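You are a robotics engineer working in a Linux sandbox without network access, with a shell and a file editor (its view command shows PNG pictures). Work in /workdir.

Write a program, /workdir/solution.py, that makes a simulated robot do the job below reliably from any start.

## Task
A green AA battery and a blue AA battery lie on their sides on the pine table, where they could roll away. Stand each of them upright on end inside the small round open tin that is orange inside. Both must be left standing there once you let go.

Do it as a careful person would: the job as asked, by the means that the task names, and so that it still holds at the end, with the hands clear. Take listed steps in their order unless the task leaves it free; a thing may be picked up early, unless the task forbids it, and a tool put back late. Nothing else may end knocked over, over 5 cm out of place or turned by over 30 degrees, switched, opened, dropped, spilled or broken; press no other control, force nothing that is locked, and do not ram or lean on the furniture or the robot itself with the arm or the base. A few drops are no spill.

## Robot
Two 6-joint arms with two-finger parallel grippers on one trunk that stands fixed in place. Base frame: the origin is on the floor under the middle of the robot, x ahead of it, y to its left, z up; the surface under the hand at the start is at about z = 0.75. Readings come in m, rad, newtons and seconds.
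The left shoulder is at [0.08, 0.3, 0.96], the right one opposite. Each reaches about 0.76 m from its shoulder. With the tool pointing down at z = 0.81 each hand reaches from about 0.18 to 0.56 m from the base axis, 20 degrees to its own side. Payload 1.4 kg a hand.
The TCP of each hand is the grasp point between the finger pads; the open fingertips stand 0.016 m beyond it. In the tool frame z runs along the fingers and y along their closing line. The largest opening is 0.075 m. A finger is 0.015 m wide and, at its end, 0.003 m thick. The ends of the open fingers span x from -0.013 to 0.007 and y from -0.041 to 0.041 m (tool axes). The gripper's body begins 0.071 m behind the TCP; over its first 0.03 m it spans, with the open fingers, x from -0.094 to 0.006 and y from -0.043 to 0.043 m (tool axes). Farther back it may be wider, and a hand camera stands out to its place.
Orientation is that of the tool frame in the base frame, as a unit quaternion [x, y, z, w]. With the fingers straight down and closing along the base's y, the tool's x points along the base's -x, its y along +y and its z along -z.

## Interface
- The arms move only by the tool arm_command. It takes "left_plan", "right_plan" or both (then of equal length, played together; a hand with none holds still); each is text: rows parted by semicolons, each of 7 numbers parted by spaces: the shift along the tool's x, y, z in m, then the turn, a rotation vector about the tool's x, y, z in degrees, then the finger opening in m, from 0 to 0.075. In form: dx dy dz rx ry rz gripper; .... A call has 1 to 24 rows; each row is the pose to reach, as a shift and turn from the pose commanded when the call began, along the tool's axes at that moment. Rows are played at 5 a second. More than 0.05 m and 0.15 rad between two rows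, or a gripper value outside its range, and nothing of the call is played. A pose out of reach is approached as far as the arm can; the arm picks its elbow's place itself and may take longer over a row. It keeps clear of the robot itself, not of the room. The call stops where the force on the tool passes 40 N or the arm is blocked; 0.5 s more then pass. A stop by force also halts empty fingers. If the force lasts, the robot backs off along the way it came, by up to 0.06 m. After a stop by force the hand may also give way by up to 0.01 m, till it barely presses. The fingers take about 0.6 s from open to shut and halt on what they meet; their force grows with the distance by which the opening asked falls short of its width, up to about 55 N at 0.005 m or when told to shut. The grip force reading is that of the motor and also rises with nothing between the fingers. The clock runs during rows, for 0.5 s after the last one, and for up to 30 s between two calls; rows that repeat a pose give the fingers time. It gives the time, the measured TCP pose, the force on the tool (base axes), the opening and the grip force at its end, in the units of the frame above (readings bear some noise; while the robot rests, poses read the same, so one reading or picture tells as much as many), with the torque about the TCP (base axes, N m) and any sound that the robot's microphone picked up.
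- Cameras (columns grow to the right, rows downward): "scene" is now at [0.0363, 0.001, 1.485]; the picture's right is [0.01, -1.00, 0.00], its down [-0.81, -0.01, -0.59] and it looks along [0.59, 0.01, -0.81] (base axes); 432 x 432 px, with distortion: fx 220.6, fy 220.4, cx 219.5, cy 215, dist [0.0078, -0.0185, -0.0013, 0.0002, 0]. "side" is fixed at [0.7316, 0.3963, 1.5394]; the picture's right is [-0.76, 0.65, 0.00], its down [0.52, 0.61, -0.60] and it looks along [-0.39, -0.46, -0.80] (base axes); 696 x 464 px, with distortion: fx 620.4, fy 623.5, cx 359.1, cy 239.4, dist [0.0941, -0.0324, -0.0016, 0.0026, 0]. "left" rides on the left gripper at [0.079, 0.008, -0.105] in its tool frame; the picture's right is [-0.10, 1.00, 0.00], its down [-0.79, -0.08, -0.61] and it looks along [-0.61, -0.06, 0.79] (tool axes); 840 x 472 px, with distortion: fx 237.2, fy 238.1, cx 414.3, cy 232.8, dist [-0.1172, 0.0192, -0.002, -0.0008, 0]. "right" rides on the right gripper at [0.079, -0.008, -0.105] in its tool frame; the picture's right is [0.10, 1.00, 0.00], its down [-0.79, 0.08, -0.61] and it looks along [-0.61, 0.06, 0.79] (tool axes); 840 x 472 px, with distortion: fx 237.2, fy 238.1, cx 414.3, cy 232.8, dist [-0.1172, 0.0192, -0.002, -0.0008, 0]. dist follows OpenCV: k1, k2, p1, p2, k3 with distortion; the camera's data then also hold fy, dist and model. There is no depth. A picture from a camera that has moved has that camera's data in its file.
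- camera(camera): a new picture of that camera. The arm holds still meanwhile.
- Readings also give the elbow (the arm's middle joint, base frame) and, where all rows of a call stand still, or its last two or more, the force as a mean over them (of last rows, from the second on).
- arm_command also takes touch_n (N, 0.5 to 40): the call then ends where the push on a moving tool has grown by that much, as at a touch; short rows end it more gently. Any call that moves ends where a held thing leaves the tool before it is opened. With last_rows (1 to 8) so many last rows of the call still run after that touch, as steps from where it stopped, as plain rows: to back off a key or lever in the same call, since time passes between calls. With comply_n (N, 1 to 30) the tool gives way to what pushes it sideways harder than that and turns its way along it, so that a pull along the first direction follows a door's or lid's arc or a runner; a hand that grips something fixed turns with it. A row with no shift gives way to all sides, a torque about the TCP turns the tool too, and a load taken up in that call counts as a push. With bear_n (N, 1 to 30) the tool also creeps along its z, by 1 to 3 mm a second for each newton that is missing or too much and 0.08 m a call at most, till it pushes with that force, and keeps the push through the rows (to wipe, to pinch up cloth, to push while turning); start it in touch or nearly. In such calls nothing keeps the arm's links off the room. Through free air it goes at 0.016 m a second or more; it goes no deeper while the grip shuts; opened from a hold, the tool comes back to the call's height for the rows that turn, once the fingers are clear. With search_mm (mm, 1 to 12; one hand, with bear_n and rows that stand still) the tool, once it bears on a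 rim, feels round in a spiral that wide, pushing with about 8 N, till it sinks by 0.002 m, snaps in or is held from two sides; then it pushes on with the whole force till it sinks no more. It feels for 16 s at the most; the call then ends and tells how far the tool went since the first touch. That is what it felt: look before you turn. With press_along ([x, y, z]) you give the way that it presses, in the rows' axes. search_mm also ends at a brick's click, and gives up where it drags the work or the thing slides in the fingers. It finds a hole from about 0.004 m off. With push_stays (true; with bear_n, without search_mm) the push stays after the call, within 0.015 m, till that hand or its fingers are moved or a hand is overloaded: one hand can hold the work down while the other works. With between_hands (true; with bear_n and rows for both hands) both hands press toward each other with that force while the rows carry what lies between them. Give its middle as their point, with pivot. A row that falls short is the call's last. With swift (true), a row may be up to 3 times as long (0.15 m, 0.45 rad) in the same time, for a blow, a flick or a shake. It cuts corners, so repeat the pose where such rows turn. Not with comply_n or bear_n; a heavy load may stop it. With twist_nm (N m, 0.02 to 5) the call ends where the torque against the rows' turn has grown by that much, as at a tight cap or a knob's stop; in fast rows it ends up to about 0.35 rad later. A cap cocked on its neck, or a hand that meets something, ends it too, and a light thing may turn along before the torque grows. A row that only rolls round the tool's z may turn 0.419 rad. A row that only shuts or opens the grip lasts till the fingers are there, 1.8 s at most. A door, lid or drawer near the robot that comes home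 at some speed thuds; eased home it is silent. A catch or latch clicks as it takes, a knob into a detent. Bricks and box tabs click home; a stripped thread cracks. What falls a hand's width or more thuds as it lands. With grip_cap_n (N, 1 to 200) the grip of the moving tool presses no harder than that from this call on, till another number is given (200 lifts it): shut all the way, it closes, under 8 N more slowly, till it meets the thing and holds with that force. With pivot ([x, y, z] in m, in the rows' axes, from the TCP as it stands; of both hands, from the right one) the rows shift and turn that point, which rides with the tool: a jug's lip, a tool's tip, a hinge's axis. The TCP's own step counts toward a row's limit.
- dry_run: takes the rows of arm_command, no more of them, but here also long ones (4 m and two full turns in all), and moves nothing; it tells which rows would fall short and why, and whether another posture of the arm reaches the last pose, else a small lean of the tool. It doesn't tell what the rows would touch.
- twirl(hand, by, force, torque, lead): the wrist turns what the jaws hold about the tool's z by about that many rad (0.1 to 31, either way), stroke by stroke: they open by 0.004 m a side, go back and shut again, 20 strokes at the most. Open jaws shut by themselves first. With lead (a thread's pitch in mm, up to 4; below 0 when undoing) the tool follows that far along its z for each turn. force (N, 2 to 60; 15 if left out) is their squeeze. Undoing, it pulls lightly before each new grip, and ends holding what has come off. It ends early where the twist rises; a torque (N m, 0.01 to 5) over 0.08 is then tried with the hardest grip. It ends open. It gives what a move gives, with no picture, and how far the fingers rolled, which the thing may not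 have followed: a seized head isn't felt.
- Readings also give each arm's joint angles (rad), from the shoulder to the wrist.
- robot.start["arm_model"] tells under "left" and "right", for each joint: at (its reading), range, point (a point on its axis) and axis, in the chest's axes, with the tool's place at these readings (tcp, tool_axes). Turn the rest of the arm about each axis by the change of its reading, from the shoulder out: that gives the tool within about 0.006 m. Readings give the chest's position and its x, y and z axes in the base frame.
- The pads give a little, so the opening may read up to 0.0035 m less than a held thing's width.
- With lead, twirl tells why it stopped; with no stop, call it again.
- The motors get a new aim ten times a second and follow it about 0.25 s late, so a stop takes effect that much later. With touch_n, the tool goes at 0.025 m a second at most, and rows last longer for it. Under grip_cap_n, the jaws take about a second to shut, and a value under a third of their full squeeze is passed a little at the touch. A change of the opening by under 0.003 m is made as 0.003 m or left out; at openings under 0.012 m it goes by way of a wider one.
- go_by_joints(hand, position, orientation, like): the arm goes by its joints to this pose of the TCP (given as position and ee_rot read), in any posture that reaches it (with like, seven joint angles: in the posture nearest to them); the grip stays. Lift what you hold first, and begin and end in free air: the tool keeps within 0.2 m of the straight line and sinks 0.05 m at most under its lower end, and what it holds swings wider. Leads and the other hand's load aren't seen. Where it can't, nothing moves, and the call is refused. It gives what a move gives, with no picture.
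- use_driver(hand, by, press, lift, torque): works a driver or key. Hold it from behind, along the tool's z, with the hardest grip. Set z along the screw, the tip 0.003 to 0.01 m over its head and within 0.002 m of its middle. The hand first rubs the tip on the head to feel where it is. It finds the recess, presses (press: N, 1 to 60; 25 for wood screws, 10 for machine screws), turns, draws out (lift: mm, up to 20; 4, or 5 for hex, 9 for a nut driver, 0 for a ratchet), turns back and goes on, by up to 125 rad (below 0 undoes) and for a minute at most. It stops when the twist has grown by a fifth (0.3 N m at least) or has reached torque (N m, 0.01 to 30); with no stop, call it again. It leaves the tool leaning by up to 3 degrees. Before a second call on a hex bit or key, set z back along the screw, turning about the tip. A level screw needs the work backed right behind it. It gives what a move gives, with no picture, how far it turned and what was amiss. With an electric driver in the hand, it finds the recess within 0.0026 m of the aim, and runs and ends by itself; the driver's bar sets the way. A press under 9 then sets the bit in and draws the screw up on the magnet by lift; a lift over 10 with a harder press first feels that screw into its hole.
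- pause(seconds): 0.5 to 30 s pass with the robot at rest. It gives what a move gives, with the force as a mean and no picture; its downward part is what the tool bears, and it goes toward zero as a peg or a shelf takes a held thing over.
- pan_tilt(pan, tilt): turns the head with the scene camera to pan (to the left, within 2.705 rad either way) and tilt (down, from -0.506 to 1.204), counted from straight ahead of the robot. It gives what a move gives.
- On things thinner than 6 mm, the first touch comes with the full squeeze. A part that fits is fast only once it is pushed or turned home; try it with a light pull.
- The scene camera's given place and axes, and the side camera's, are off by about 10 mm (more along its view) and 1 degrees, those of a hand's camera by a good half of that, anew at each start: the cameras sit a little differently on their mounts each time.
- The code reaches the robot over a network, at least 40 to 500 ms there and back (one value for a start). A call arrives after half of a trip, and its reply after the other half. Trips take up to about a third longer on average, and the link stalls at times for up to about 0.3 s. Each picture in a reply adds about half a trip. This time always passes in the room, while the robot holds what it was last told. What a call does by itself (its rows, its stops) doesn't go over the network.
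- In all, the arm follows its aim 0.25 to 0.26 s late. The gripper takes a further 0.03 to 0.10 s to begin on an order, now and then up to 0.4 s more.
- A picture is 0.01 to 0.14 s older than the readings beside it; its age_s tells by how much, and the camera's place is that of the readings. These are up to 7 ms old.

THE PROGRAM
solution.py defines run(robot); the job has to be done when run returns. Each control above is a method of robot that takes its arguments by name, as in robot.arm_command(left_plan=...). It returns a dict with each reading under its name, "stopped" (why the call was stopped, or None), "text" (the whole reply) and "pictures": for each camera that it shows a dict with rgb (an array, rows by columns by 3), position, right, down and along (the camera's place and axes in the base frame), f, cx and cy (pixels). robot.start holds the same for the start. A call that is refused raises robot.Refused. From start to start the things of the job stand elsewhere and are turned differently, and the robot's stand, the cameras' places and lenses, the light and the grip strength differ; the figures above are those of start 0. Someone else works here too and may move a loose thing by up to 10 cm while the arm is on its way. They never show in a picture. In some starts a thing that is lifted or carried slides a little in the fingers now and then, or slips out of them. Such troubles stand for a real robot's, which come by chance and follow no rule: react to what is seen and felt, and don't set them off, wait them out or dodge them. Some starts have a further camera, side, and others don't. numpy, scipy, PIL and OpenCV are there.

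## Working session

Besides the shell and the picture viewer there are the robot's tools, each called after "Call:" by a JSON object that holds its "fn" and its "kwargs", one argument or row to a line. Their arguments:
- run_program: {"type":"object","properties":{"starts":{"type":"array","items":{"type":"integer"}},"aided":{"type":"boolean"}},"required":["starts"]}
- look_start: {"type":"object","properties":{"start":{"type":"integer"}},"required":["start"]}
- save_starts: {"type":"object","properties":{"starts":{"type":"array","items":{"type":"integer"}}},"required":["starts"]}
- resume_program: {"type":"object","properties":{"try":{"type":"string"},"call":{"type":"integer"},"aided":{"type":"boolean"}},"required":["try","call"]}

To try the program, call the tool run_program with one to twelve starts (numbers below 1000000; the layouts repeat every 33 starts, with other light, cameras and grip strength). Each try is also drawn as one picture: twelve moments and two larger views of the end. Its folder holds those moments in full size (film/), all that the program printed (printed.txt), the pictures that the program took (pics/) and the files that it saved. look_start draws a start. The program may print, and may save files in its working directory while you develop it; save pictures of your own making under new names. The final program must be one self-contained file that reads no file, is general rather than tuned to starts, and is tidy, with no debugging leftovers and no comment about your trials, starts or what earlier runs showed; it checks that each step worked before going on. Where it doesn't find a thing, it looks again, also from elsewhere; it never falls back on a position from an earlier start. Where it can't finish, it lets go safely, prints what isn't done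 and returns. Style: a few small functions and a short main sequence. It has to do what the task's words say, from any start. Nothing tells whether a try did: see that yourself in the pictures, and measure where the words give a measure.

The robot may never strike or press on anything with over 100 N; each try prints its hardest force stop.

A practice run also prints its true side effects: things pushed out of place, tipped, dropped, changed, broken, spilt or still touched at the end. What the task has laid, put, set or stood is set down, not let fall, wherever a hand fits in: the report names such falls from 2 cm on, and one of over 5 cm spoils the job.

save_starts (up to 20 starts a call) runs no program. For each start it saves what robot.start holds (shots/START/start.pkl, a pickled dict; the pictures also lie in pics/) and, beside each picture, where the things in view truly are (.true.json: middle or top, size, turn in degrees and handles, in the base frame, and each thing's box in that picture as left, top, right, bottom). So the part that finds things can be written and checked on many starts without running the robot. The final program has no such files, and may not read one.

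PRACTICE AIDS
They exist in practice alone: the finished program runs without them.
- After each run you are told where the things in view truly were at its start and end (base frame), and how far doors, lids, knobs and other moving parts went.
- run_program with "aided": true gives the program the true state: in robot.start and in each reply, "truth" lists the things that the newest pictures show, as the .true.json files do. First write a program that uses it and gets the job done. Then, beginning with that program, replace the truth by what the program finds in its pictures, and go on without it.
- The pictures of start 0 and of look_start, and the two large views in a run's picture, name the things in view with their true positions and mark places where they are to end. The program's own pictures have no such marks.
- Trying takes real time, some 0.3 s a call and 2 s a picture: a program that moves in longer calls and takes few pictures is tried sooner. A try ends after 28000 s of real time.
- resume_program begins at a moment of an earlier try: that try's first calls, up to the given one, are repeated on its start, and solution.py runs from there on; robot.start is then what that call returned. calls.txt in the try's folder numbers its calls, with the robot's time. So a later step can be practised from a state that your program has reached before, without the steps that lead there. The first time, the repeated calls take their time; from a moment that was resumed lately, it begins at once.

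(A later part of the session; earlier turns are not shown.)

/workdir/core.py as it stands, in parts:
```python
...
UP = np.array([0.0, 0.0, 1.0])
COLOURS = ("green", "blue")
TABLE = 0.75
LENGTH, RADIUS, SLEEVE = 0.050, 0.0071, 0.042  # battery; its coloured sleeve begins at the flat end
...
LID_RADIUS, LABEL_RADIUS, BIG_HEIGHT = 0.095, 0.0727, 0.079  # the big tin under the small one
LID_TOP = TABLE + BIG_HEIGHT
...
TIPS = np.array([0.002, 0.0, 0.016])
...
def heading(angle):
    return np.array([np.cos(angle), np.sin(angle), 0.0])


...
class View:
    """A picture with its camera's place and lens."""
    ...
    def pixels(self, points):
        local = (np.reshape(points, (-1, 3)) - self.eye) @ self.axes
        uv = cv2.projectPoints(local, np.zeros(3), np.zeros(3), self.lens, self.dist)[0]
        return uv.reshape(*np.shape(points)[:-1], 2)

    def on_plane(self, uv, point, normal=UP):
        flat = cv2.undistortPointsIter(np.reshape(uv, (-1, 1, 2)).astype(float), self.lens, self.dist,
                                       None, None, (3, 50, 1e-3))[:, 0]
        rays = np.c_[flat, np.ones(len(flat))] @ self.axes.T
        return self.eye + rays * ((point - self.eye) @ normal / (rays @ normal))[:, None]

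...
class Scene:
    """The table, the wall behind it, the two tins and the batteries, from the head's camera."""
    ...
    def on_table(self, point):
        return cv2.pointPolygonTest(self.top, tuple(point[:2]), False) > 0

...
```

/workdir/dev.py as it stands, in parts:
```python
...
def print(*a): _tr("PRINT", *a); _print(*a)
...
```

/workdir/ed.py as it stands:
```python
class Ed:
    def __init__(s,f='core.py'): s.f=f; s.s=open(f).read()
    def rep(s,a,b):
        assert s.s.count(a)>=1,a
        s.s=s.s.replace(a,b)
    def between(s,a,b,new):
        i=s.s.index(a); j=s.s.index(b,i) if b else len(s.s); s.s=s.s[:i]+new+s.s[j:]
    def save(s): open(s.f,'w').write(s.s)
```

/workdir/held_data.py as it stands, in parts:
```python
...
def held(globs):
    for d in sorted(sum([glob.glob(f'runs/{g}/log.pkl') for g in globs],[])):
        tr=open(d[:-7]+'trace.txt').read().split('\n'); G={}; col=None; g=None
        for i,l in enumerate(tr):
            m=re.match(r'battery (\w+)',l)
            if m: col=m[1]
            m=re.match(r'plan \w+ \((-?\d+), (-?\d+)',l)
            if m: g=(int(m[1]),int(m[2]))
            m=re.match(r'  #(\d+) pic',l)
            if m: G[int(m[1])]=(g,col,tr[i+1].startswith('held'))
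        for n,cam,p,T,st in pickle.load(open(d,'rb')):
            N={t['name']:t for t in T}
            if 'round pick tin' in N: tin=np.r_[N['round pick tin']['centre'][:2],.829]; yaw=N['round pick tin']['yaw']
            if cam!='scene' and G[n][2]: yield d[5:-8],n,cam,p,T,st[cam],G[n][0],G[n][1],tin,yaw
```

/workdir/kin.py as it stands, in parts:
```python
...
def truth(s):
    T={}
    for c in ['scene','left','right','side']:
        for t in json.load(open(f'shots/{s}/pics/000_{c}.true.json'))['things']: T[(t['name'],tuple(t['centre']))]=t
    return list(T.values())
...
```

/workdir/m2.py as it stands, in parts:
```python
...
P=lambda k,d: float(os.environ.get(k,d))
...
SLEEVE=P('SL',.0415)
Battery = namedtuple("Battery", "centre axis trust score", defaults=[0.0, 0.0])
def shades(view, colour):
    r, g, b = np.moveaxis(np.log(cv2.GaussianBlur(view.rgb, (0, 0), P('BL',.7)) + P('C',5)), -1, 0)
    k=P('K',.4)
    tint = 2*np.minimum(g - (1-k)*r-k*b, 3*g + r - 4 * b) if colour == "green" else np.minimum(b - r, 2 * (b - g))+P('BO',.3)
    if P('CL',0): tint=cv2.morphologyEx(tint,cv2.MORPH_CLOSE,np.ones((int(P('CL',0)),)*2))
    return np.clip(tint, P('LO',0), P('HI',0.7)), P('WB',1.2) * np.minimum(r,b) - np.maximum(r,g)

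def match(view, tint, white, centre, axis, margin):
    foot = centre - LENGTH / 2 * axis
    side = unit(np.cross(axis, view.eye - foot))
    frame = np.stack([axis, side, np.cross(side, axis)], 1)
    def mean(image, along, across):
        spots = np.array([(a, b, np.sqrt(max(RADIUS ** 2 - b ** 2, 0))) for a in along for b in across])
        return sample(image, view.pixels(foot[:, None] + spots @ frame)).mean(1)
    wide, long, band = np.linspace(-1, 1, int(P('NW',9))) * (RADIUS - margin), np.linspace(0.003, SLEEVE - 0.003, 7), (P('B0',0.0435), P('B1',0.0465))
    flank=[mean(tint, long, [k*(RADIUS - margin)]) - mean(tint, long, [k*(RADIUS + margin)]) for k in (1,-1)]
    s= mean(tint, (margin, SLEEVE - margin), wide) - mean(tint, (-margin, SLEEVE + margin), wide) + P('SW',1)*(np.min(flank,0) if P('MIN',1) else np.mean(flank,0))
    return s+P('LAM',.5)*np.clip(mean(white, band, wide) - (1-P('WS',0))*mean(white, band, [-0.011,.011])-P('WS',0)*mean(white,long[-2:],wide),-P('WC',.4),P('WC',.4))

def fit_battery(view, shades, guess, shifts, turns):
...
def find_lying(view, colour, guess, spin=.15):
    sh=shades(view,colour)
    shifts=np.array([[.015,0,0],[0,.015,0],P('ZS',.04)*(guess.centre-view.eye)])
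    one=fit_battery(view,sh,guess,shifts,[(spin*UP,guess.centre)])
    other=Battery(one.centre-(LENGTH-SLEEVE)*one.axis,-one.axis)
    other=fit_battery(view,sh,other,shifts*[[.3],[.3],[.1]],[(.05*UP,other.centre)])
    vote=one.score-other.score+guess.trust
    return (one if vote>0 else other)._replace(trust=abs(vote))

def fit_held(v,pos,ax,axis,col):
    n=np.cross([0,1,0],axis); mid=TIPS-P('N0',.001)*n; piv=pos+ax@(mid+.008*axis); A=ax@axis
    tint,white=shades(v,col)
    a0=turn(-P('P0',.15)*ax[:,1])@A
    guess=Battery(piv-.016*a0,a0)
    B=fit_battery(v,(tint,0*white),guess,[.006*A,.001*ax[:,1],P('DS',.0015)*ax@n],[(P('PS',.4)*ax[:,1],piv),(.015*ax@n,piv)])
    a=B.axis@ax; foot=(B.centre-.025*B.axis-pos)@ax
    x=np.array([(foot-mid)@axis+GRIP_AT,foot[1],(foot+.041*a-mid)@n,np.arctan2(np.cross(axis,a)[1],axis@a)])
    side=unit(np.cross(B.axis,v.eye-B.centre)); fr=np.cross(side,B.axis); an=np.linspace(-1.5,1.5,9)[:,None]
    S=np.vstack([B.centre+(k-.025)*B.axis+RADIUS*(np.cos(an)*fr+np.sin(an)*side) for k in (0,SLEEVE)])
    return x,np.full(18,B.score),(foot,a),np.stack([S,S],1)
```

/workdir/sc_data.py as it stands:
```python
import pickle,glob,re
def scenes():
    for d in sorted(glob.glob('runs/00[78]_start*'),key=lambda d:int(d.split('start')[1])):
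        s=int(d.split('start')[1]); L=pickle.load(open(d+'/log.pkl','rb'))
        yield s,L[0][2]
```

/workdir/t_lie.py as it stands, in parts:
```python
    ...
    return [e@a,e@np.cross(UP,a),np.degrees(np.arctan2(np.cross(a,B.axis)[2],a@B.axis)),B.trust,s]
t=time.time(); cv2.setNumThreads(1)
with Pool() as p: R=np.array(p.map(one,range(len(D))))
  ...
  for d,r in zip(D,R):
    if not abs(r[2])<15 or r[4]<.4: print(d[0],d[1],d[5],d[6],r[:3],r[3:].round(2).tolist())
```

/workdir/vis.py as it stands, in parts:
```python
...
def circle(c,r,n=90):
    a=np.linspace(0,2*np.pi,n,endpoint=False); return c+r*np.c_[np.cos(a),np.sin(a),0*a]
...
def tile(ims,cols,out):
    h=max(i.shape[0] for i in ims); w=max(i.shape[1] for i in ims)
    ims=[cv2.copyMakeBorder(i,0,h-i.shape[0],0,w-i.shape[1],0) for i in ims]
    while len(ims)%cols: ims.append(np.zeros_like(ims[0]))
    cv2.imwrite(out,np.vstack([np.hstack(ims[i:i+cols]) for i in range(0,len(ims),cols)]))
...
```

```bash
cd /workdir && export OMP_NUM_THREADS=1 OPENBLAS_NUM_THREADS=1; sed -i 's/or r\[4\]<.4/or r[4]<.3/' t_lie.py; WS=.4 WC=.7 LAM=.7 python t_lie.py v;  WS=.4 WC=.7 LAM=.7 WB=1.1 python t_lie.py; WS=.4 WC=.7 LAM=.7 LO=-.15 python t_lie.py;  LO=-.15 python t_held.py m2.py; python t_held.py m2.py
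```

```text
<-20 flips 3 [-0.18, -0.05, 0.08, 0.31] along 9.4 | -15 flips 13 [-0.47, -0.05, 0.15, 0.45] along 7.1 | >=0 flips 0 [0.01, 0.11, 0.23, 0.3] along 5.1 | 
012_start11 14 (-28, 0, -1) green [-11.7  21.  174.6] [0.18, 0.29]
012_start11 28 (-28, 0, -1) green [ 5.  -0.1  1.6] [0.06, 0.28]
012_start11 106 (-28, 0, -1) green [ 10.7  -6.2 -12.4] [0.06, 0.19]
012_start11 135 (-28, 0, -1) green [   8.4    0.8 -174.7] [0.04, 0.15]
012_start11 161 (-28, 0, -1) green [   4.9   -0.1 -178.8] [0.05, 0.22]
012_start11 163 (-28, 0, -1) green [ 3.1 -2.2  7.5] [0.16, 0.27]
012_start11 192 (-28, 0, -1) green [ 7.4 -4.1 -7.9] [0.01, 0.18]
012_start3 101 (-15, 0, -1) blue [ -21.5    0.9 -174.8] [0.05, 0.99]
012_start3 103 (-15, 0, -1) blue [ -20.6   -1.  -175.5] [0.05, 0.98]
012_start3 113 (-15, 0, -1) blue [  17.5    4.7 -174.9] [0.4, 0.56]
012_start3 173 (-15, 0, -1) blue [ -20.6   -0.5 -175.5] [0.07, 1.02]
012_start3 180 (-15, 0, -1) blue [  15.4    1.8 -178.1] [0.43, 0.62]
012_start3 206 (-15, 0, -1) blue [  11.1    1.5 -179. ] [0.47, 0.63]
012_start3 214 (-15, 0, 1) blue [ -19.7    0.4 -175.6] [0.01, 1.02]
012_start6 56 (-15, 0, -1) blue [-18.6  -0.2 177.6] [0.05, 0.91]
012_start6 75 (-15, 0, -1) blue [-17.2  -2.1 179.2] [0.04, 0.8]
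012_start6 77 (-15, 0, -1) blue [   6.4    3.2 -176.3] [0.03, 0.44]
012_start6 103 (-15, 0, -1) blue [  9.5  -1.8 173.5] [0.13, 0.49]
012_start6 124 (-15, 0, -1) blue [-18.6  -1.2 178.1] [0.02, 1.06]
012_start6 145 (-15, 0, -1) blue [ 12.7   0.2 175.4] [0.05, 0.53]
012_start7 11 (25, -8, 1) green [ 20.8   5.9 -29.4] [0.13, 0.74]
<-20 flips 4 [-0.18, -0.03, 0.09, 0.3] along 9.4 | -15 flips 13 [-0.37, -0.07, 0.11, 0.39] along 7.0 | >=0 flips 1 [-0.03, 0.1, 0.2, 0.26] along 5.0 | 
<-20 flips 5 [-0.22, -0.05, 0.03, 0.31] along 9.5 | -15 flips 7 [-0.05, -0.0, 0.2, 0.46] along 6.1 | >=0 flips 0 [0.03, 0.14, 0.24, 0.31] along 5.0 | 
mean [ 2.   0.1 -0.8  0.2] std [1.8 0.9 0.5 2.9] max [5.7 3.4 2.2 6.9]
mean [ 1.7  0.1 -0.8  1. ] std [1.7 0.9 0.5 3.1] max [5.4 3.5 2.4 7.4]
```

```bash
cd /workdir && export OMP_NUM_THREADS=1 OPENBLAS_NUM_THREADS=1; python - <<'E'
from ed import Ed
e=Ed('m2.py')
e.between("    one=fit_battery(view,sh,guess","    vote=","""    other=Battery(guess.centre-(LENGTH-SLEEVE)*guess.axis,-guess.axis)
    one,other=[fit_battery(view,sh,g,shifts,[(spin*UP,g.centre)]) for g in (guess,other)]
""")
e.rep("P('WS',0)","P('WS',.4)"); e.rep("P('WC',.4)","P('WC',.7)"); e.rep("P('LAM',.5)","P('LAM',.7)"); e.rep("P('LO',0)","P('LO',-.15)")
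e.rep("    return s+P(","    if P('IN',0): s=s+P('IN',0)*mean(tint,long,wide[1::3])\n    return s+P(")
e.save()
E
for o in "IN=0" "IN=.5" "IN=1" "IN=.5 LO=-.3"; do echo -n "$o "; env $o python t_lie.py; env $o python t_held.py m2.py; done
```

```text
IN=0 <-20 flips 1 [-0.06, 0.08, 0.15, 0.34] along 9.8 | -15 flips 9 [-0.05, -0.01, 0.08, 0.45] along 6.1 | >=0 flips 0 [0.05, 0.15, 0.24, 0.31] along 4.9 | 
mean [ 2.   0.1 -0.8  0.2] std [1.8 0.9 0.5 2.9] max [5.7 3.4 2.2 6.9]
IN=.5 <-20 flips 0 [0.02, 0.05, 0.22, 0.34] along 9.9 | -15 flips 15 [-0.08, -0.05, 0.04, 0.44] along 7.3 | >=0 flips 0 [0.0, 0.14, 0.25, 0.31] along 4.7 | 
mean [ 2.   0.1 -0.8  0.2] std [1.7 0.9 0.5 2.9] max [5.5 3.4 2.3 6.5]
IN=1 <-20 flips 0 [0.06, 0.09, 0.22, 0.38] along 9.6 | -15 flips 20 [-0.1, -0.08, 0.01, 0.44] along 8.1 | >=0 flips 0 [0.04, 0.14, 0.24, 0.31] along 4.8 | 
mean [ 2.1  0.1 -0.8  0.2] std [1.8 0.9 0.5 2.8] max [5.8 3.4 2.3 6.9]
IN=.5 LO=-.3 <-20 flips 0 [0.02, 0.05, 0.21, 0.34] along 9.9 | -15 flips 1 [-0.01, 0.06, 0.12, 0.44] along 3.0 | >=0 flips 0 [0.0, 0.15, 0.25, 0.31] along 4.8 | 
mean [ 2.1  0.2 -0.8 -0.1] std [1.8 0.9 0.5 2.9] max [5.7 3.3 2.2 6.6]
```

```bash
cd /workdir && export OMP_NUM_THREADS=1 OPENBLAS_NUM_THREADS=1; for o in "IN=0 LO=-.3" "IN=0 LO=-.5" "IN=.5 LO=-.5" "IN=0 LO=-.3 BO=.2" "IN=0 LO=-.3 HI=.55"; do echo -n "$o "; env $o python t_lie.py; env $o python t_held.py m2.py; done
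```

```text
IN=0 LO=-.3 <-20 flips 1 [-0.06, 0.08, 0.14, 0.34] along 9.8 | -15 flips 0 [0.01, 0.09, 0.16, 0.43] along 2.4 | >=0 flips 0 [0.03, 0.15, 0.25, 0.31] along 4.8 | 
mean [ 2.1  0.2 -0.7  0. ] std [1.8 0.9 0.5 3. ] max [5.3 3.3 2.2 6.8]
IN=0 LO=-.5 <-20 flips 1 [-0.06, 0.08, 0.15, 0.34] along 9.8 | -15 flips 1 [-0.02, 0.12, 0.2, 0.42] along 2.1 | >=0 flips 0 [0.02, 0.15, 0.25, 0.32] along 4.8 | 
mean [ 2.1  0.2 -0.7 -0.1] std [1.8 0.9 0.5 3.1] max [5.6 3.3 2.2 6.8]
IN=.5 LO=-.5 <-20 flips 0 [0.02, 0.05, 0.21, 0.34] along 9.8 | -15 flips 1 [-0.0, 0.12, 0.22, 0.43] along 1.9 | >=0 flips 0 [0.04, 0.15, 0.26, 0.32] along 4.8 | 
mean [ 2.2  0.2 -0.7 -0.1] std [1.8 0.9 0.5 2.9] max [5.9 3.3 2.2 6.5]
IN=0 LO=-.3 BO=.2 <-20 flips 1 [-0.06, 0.08, 0.14, 0.34] along 9.8 | -15 flips 2 [-0.04, 0.03, 0.1, 0.44] along 3.8 | >=0 flips 0 [0.05, 0.15, 0.25, 0.31] along 4.9 | 
mean [ 2.   0.1 -0.8  0.3] std [1.7 0.9 0.5 2.9] max [5.2 3.4 2.3 6.8]
IN=0 LO=-.3 HI=.55 <-20 flips 1 [-0.06, 0.1, 0.13, 0.29] along 9.9 | -15 flips 0 [0.01, 0.07, 0.14, 0.41] along 2.6 | >=0 flips 0 [0.02, 0.15, 0.25, 0.31] along 4.8 | 
mean [ 2.5  0.2 -0.7 -0.7] std [1.8 0.9 0.5 2.9] max [6.  3.3 2.1 6.8]
```

```bash
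cd /workdir && export OMP_NUM_THREADS=1 OPENBLAS_NUM_THREADS=1; sed -i "s/P('LO',-.15)/P('LO',-.4)/; s/P('N0',.001)/P('N0',0)/" m2.py; cat > mk_sc.py <<'E'
import pickle,glob,sys,numpy as np
from sc_data import scenes
from kin import truth
out=[(f'p{s}',0,p,truth(s)) for s,p in scenes()]
for d in sorted(sum([glob.glob(f'runs/{g}/log.pkl') for g in sys.argv[1:]],[])):
    last=None
    for n,cam,p,T,st in pickle.load(open(d,'rb')):
        k=np.array([t['centre'] for t in T if 'batt' in t['name']])
        if cam=='scene' and (last is None or k.shape!=last.shape or np.abs(k-last).max()>.01): out.append((d[5:-8],n,p,T)); last=k
pickle.dump(out,open('sc.pkl','wb')); print(len(out))
E
python mk_sc.py '011_*' '012_*'
cat > t_head.py <<'E'
exec(open('core.py').read())
import sys,pickle,time
from multiprocessing import Pool
np.set_printoptions(precision=1,suppress=True,linewidth=200)
def log(*a,**k): pass
exec(open('m2.py').read())
class Fake:
    def __init__(s,p): s.p=p
    def camera(s,camera): return {'pictures':{camera:s.p}}
    def pan_tilt(s,**k): pass
def find(self,view,colour):
    sh=shades(view,colour); glow=cv2.GaussianBlur(sh[0],(0,0),1.5)
    peaks=np.argwhere((glow==cv2.dilate(glow,np.ones((15,15))))&(glow>.2))
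    spots=[]
    for uv in sorted(peaks,key=lambda p:-glow[tuple(p)]):
        for floor in (LID_TOP,TABLE):
            spot=view.on_plane(uv[::-1],(floor+RADIUS)*UP)[0]
            if self.on_table(spot) and (floor==TABLE or np.linalg.norm((spot-self.lid)[:2])<LID_RADIUS): spots.append((spot,view.on_plane(uv[::-1],(floor+LENGTH/2)*UP)[0])); break
    L,S=[],[]
    for a,b in spots[:3]:
        level=np.array([[.008,0,0],[0,.008,0]])
        one=fit_battery(view,sh,Battery(a,heading(0.)),level,[(2*UP,a)])
        L.append(find_lying(view,colour,one))
        S.append(fit_battery(view,sh,Battery(b,UP),level,[]))
    return [sorted(F,key=lambda f:-f.score) for F in (L,S)]
D=pickle.load(open('sc.pkl','rb'))
def one(i):
    run,n,p,T=D[i]; sc=Scene(Fake(p)); B=[t for t in T if 'batt' in t['name']]; out=[]
    for c in COLOURS:
        L,S=find(sc,sc.view,c)
        if not L: out.append((run,n,c,None)); continue
        t=min(B,key=lambda t:np.linalg.norm(t['centre']-L[0].centre)); a=heading(np.radians(t['yaw']))
        out.append((run,n,c,t['centre'][2],np.linalg.norm((t['centre']-L[0].centre)[:2])*1e3,np.degrees(np.arccos(np.clip(a@L[0].axis,-1,1))),L[0].trust,L[0].score,S[0].score,L[1].score if len(L)>1 else 0))
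    return out
cv2.setNumThreads(1)
with Pool() as p: R=sum(p.map(one,range(len(D))),[])
lying=np.array([r[4:] for r in R if r[3] and r[3]<.76])
for r in R:
    if r[3] is None: print(r)
    elif r[3]>.76 or r[4]>35 or r[5]>15 or r[7]-r[8]<.15 or r[7]-r[9]<.4: print(*r[:4],'d%.0f a%.0f trust %.2f lie %.2f stand %.2f 2nd %.2f'%r[4:])
np.set_printoptions(precision=2); print(len(lying)); print(np.percentile(lying,[0,10,50,90,100],axis=0))
E
ZS=0 python t_head.py
```

```text
60
p1 0 blue 0.757 d11 a2 trust 0.09 lie 1.17 stand 0.76 2nd 0.79
p3 0 blue 0.757 d13 a179 trust 0.01 lie 1.21 stand 0.73 2nd 0.79
p4 0 green 0.757 d160 a80 trust 0.28 lie 1.03 stand 0.58 2nd 0.82
p6 0 blue 0.757 d19 a3 trust 0.04 lie 1.03 stand 0.59 2nd 0.72
p8 0 green 0.757 d33 a1 trust 0.10 lie 0.80 stand 0.67 2nd 0.00
p8 0 blue 0.757 d31 a3 trust 0.06 lie 0.98 stand 0.82 2nd 0.62
p9 0 green 0.757 d12 a0 trust 0.27 lie 1.07 stand 0.59 2nd 0.89
p9 0 blue 0.757 d17 a1 trust 0.08 lie 1.16 stand 0.69 2nd 0.78
p10 0 blue 0.757 d9 a0 trust 0.10 lie 1.18 stand 0.85 2nd 0.85
p11 0 blue 0.757 d6 a5 trust 0.07 lie 1.09 stand 0.75 2nd 0.78
p12 0 blue 0.757 d15 a0 trust 0.06 lie 1.19 stand 0.76 2nd 0.84
p17 0 blue 0.757 d7 a2 trust 0.12 lie 1.09 stand 0.96 2nd 0.70
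p18 0 blue 0.757 d7 a2 trust 0.06 lie 1.02 stand 1.01 2nd 0.63
p24 0 blue 0.757 d18 a2 trust 0.07 lie 0.99 stand 0.64 2nd 0.75
('011_start0', 48, 'green', None)
('011_start0', 99, 'green', None)
('011_start1', 50, 'green', None)
011_start1 50 blue 0.757 d11 a0 trust 0.08 lie 1.15 stand 0.71 2nd 0.76
011_start2 53 green 0.858 d20 a143 trust 0.15 lie 0.99 stand 0.69 2nd 0.00
('011_start3', 76, 'green', None)
('011_start3', 133, 'green', None)
011_start3 133 blue 0.858 d39 a82 trust 0.27 lie 0.77 stand 0.82 2nd 0.77
012_start10 8 blue 0.757 d9 a0 trust 0.11 lie 1.16 stand 0.81 2nd 0.84
012_start10 97 green 0.757 d6 a1 trust 0.31 lie 1.24 stand 0.50 2nd 0.92
012_start10 97 blue 0.757 d9 a1 trust 0.10 lie 1.15 stand 0.86 2nd 0.87
012_start10 138 green 0.858 d8 a13 trust 0.01 lie 1.06 stand 0.78 2nd 1.01
012_start10 138 blue 0.757 d9 a0 trust 0.10 lie 1.14 stand 0.85 2nd 0.81
012_start11 8 blue 0.757 d6 a3 trust 0.06 lie 1.11 stand 0.76 2nd 0.77
012_start13 8 blue 0.757 d5 a4 trust 0.05 lie 1.07 stand 0.86 2nd 0.68
012_start13 16 blue 0.757 d5 a3 trust 0.05 lie 1.07 stand 0.86 2nd 0.69
012_start13 84 green 0.858 d11 a73 trust 0.20 lie 0.86 stand 0.65 2nd 0.00
012_start13 84 blue 0.757 d5 a3 trust 0.05 lie 1.07 stand 0.87 2nd 0.68
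012_start14 71 green 0.775 d32 a90 trust 0.06 lie 0.77 stand 0.95 2nd 0.00
('012_start3', 93, 'green', None)
012_start4 48 green 0.858 d29 a157 trust 0.16 lie 0.94 stand 0.71 2nd 0.92
('012_start5', 51, 'green', None)
012_start6 8 blue 0.757 d18 a3 trust 0.03 lie 1.04 stand 0.64 2nd 0.74
012_start6 50 green 0.858 d21 a175 trust 0.35 lie 1.07 stand 0.53 2nd 0.00
012_start6 50 blue 0.757 d19 a3 trust 0.04 lie 1.05 stand 0.52 2nd 0.67
012_start8 7 green 0.757 d34 a6 trust 0.10 lie 0.80 stand 0.69 2nd 0.00
012_start8 7 blue 0.757 d30 a1 trust 0.09 lie 1.01 stand 0.83 2nd 0.65
012_start8 147 green 0.757 d33 a3 trust 0.17 lie 0.91 stand 0.79 2nd 0.00
012_start8 147 blue 0.757 d31 a1 trust 0.09 lie 1.01 stand 0.83 2nd 0.65
012_start8 278 green 0.849 d35 a16 trust 0.11 lie 0.62 stand 0.36 2nd 0.00
012_start8 278 blue 0.849 d66 a46 trust 0.33 lie 1.03 stand 0.84 2nd 1.01
012_start9 8 green 0.757 d12 a2 trust 0.31 lie 1.09 stand 0.52 2nd 0.90
012_start9 8 blue 0.757 d17 a2 trust 0.04 lie 1.16 stand 0.64 2nd 0.81
('012_start9', 80, 'green', None)
012_start9 80 blue 0.757 d18 a1 trust 0.06 lie 1.13 stand 0.59 2nd 0.84
103
[[  2.02   0.05   0.01   0.73   0.23   0.  ]
 [  5.2    0.49   0.04   0.89   0.37   0.  ]
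 [ 12.97   2.5    0.11   1.1    0.72   0.67]
 [ 28.45   5.07   0.28   1.26   0.96   0.81]
 [160.49 178.99   0.31   1.45   1.06   0.92]]
```

```bash
cd /workdir && export OMP_NUM_THREADS=1; cat > /tmp/m.py <<'E'
src=open('t_head.py').read(); exec(src[:src.index('def one')])
from vis import tile
ims=[]; C={}
for run,n,p,T in D:
    sc=Scene(Fake(p)); v=sc.view; L=np.log(cv2.GaussianBlur(v.rgb,(0,0),.7)+5)
    for t in T:
        k='batt' if 'batt' in t['name'] else 'eraser' if 'eraser' in t['name'] else None
        if not k: continue
        u,w=v.pixels(np.array(t['centre'])).astype(int); c=L[w-14:w+14,u-14:u+14].reshape(-1,3); s=np.maximum(c[:,1],c[:,2])-c[:,0]; m=c[np.argsort(s)[-10:]].mean(0)
        d=(m[1]-m[0],m[2]-m[1]); k=k if k=='eraser' else 'blue' if d[1]>0.1 else 'green'
        C.setdefault((k,t['centre'][2]>.8),[]).append(d)
    if (run,n) in (('p4',0),('011_start0',48),('012_start14',71),('011_start3',133),('012_start4',48),('012_start8',278)) or run=='012_start7':
        c=np.mean([t['centre'] for t in T if 'batt' in t['name'] or 'pick tin' in t['name']],0); u,w=v.pixels(c).astype(int)
        im=cv2.resize(np.clip(v.rgb[w-45:w+45,u-65:u+65,::-1],0,255).astype(np.uint8),None,fx=4,fy=4,interpolation=cv2.INTER_CUBIC); cv2.putText(im,f'{run} {n}',(5,18),0,.55,(255,255,255),1); ims.append(im)
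np.set_printoptions(precision=2)
for k,c in C.items(): print(k,len(c),'g-r, b-g\n',np.percentile(c,[0,5,50,95,100],axis=0).T)
tile(ims,3,'v/a.png')
E
python /tmp/m.py
```

```text
('green', False) 46 g-r, b-g
 [[ 0.03  0.31  0.39  0.5   0.59]
 [-0.85 -0.44 -0.35 -0.01  0.01]]
('blue', False) 59 g-r, b-g
 [[0.03 0.09 0.16 0.25 0.27]
 [0.2  0.24 0.3  0.39 0.4 ]]
('eraser', False) 23 g-r, b-g
 [[ 0.4   0.41  0.49  0.57  0.64]
 [-0.03 -0.02  0.01  0.02  0.04]]
('green', True) 14 g-r, b-g
 [[ 0.01  0.02  0.04  0.13  0.2 ]
 [-0.21 -0.14  0.03  0.06  0.07]]
('blue', True) 1 g-r, b-g
 [[0.53 0.53 0.53 0.53 0.53]
 [0.63 0.63 0.63 0.63 0.63]]
```

View /workdir/v/a.png

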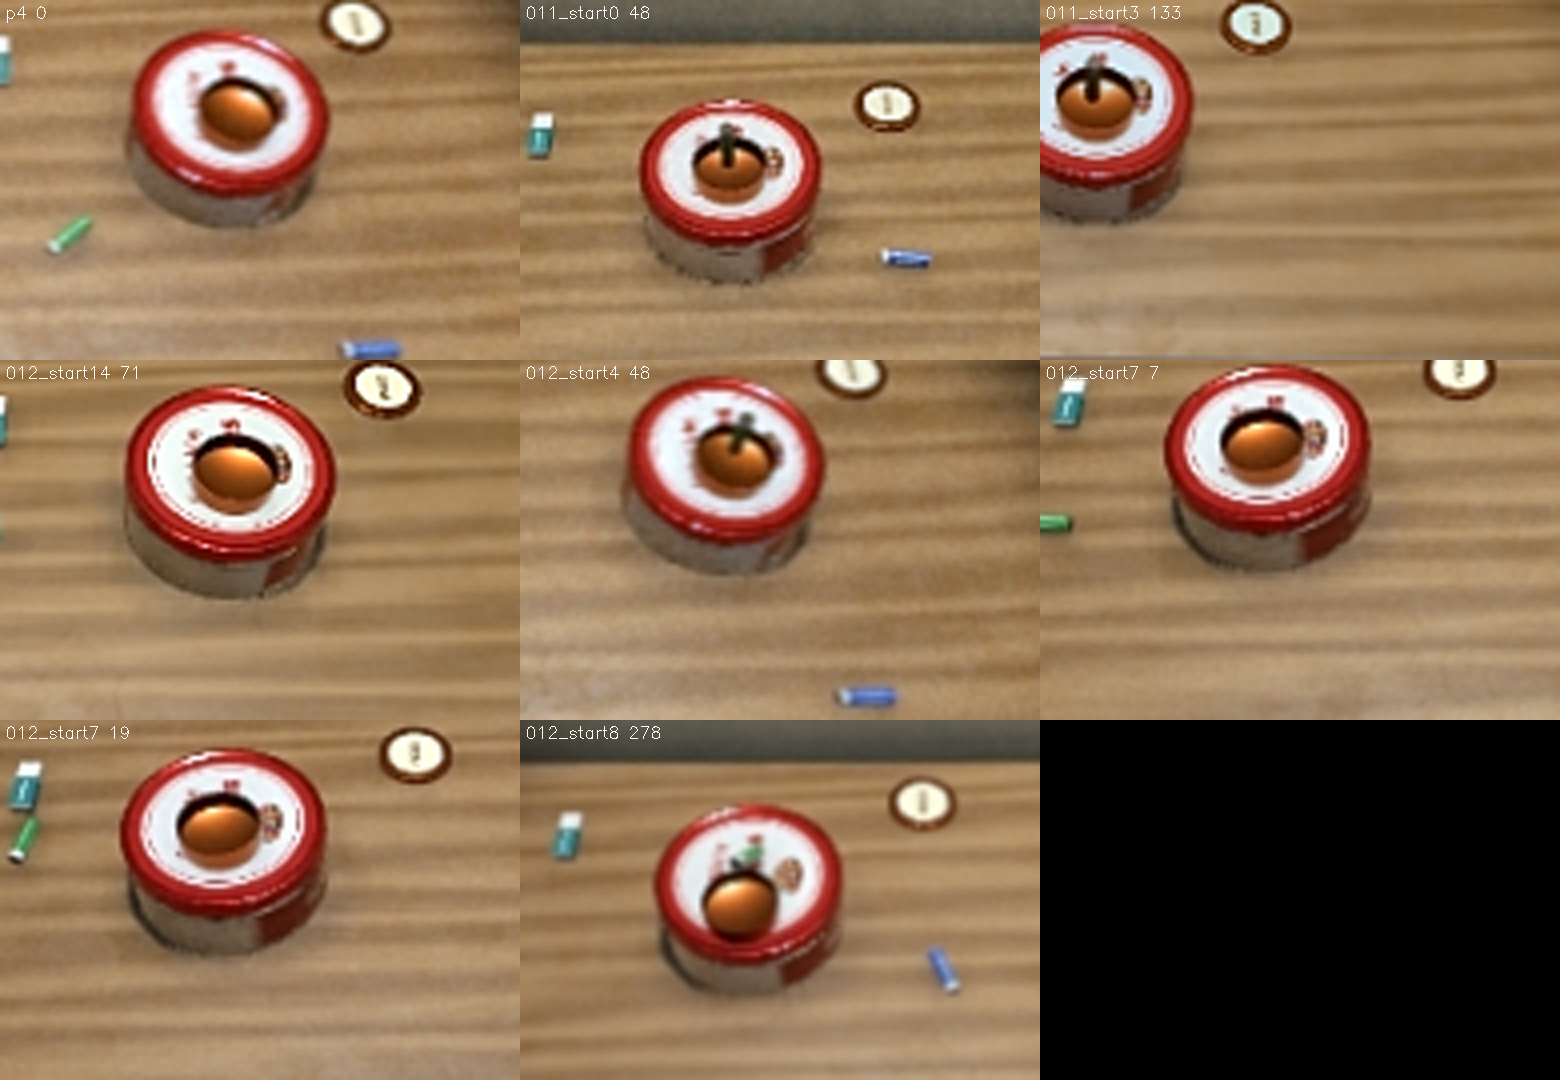

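```bash
cd /workdir && export OMP_NUM_THREADS=1; python - <<'E'
from ed import Ed
e=Ed('m2.py')
e.rep("P('ZS',.04)*(guess.centre-view.eye)])","[0,0,P('ZS',.005)]])")
e.save()
E
python t_lie.py; cat > /tmp/m.py <<'E'
src=open('t_lie.py').read(); exec(src[:src.index('t=time.time()')])
def null(i):
    run,n,cam,p,st,g,col,b=D[i]
    pos,ax,w,m=st; v=View({'pictures':{cam:p}},cam); v.eye=v.eye+ax@m
    c=np.array(b['centre']); a=heading(np.radians(b['yaw']))
    # wipe the battery by inpainting
    mask=np.zeros(v.rgb.shape[:2],np.uint8); B=find_lying(v,col,Battery(c,a))
    for k in np.linspace(-.03,.03,20):
        q=B.centre+k*B.axis; cv2.circle(mask,tuple(v.pixels(q).astype(int).tolist()),int(.012*237/np.linalg.norm(q-v.eye)),1,-1)
    v.rgb=cv2.inpaint(v.rgb.astype(np.uint8),mask,3,cv2.INPAINT_TELEA).astype(np.float32)
    return B.score,find_lying(v,col,Battery(c,a)).score,(pos+ax@TIPS)[2],g[0]
cv2.setNumThreads(1)
with Pool() as p: R=np.array(p.map(null,range(0,len(D))))
np.set_printoptions(precision=2)
for nm,m in (('<-20',R[:,3]<-20),('-15',R[:,3]==-15),('>=0',R[:,3]>=0)):
  for hn,h in (('high',R[:,2]>.79),('mid',(R[:,2]<.79)&(R[:,2]>.768)),('low',R[:,2]<.768)):
    r=R[m&h]
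    if len(r): print(nm,hn,len(r),'true',np.percentile(r[:,0],[0,10,50]),'null',np.percentile(r[:,1],[50,90,100]))
E
python /tmp/m.py
```

```text
<-20 flips 1 [-0.03, 0.07, 0.19, 0.35] along 9.3 | -15 flips 1 [-0.03, 0.1, 0.2, 0.42] along 2.3 | >=0 flips 0 [0.02, 0.15, 0.25, 0.32] along 4.7 | 
<-20 high 8 true [0.89 0.89 0.93] null [0.31 0.53 0.58]
<-20 mid 7 true [0.77 0.78 0.85] null [0.23 0.54 0.54]
<-20 low 13 true [0.28 0.33 0.39] null [0.23 0.4  0.46]
-15 high 33 true [1.22 1.23 1.37] null [0.45 0.54 0.57]
-15 mid 41 true [0.88 1.18 1.28] null [0.43 0.53 0.57]
-15 low 36 true [0.68 0.98 1.07] null [0.32 0.44 0.52]
>=0 high 146 true [0.56 1.34 1.51] null [0.3  0.49 0.56]
>=0 mid 54 true [1.03 1.29 1.52] null [0.29 0.43 0.5 ]
>=0 low 52 true [0.99 1.11 1.43] null [0.34 0.41 0.43]
```

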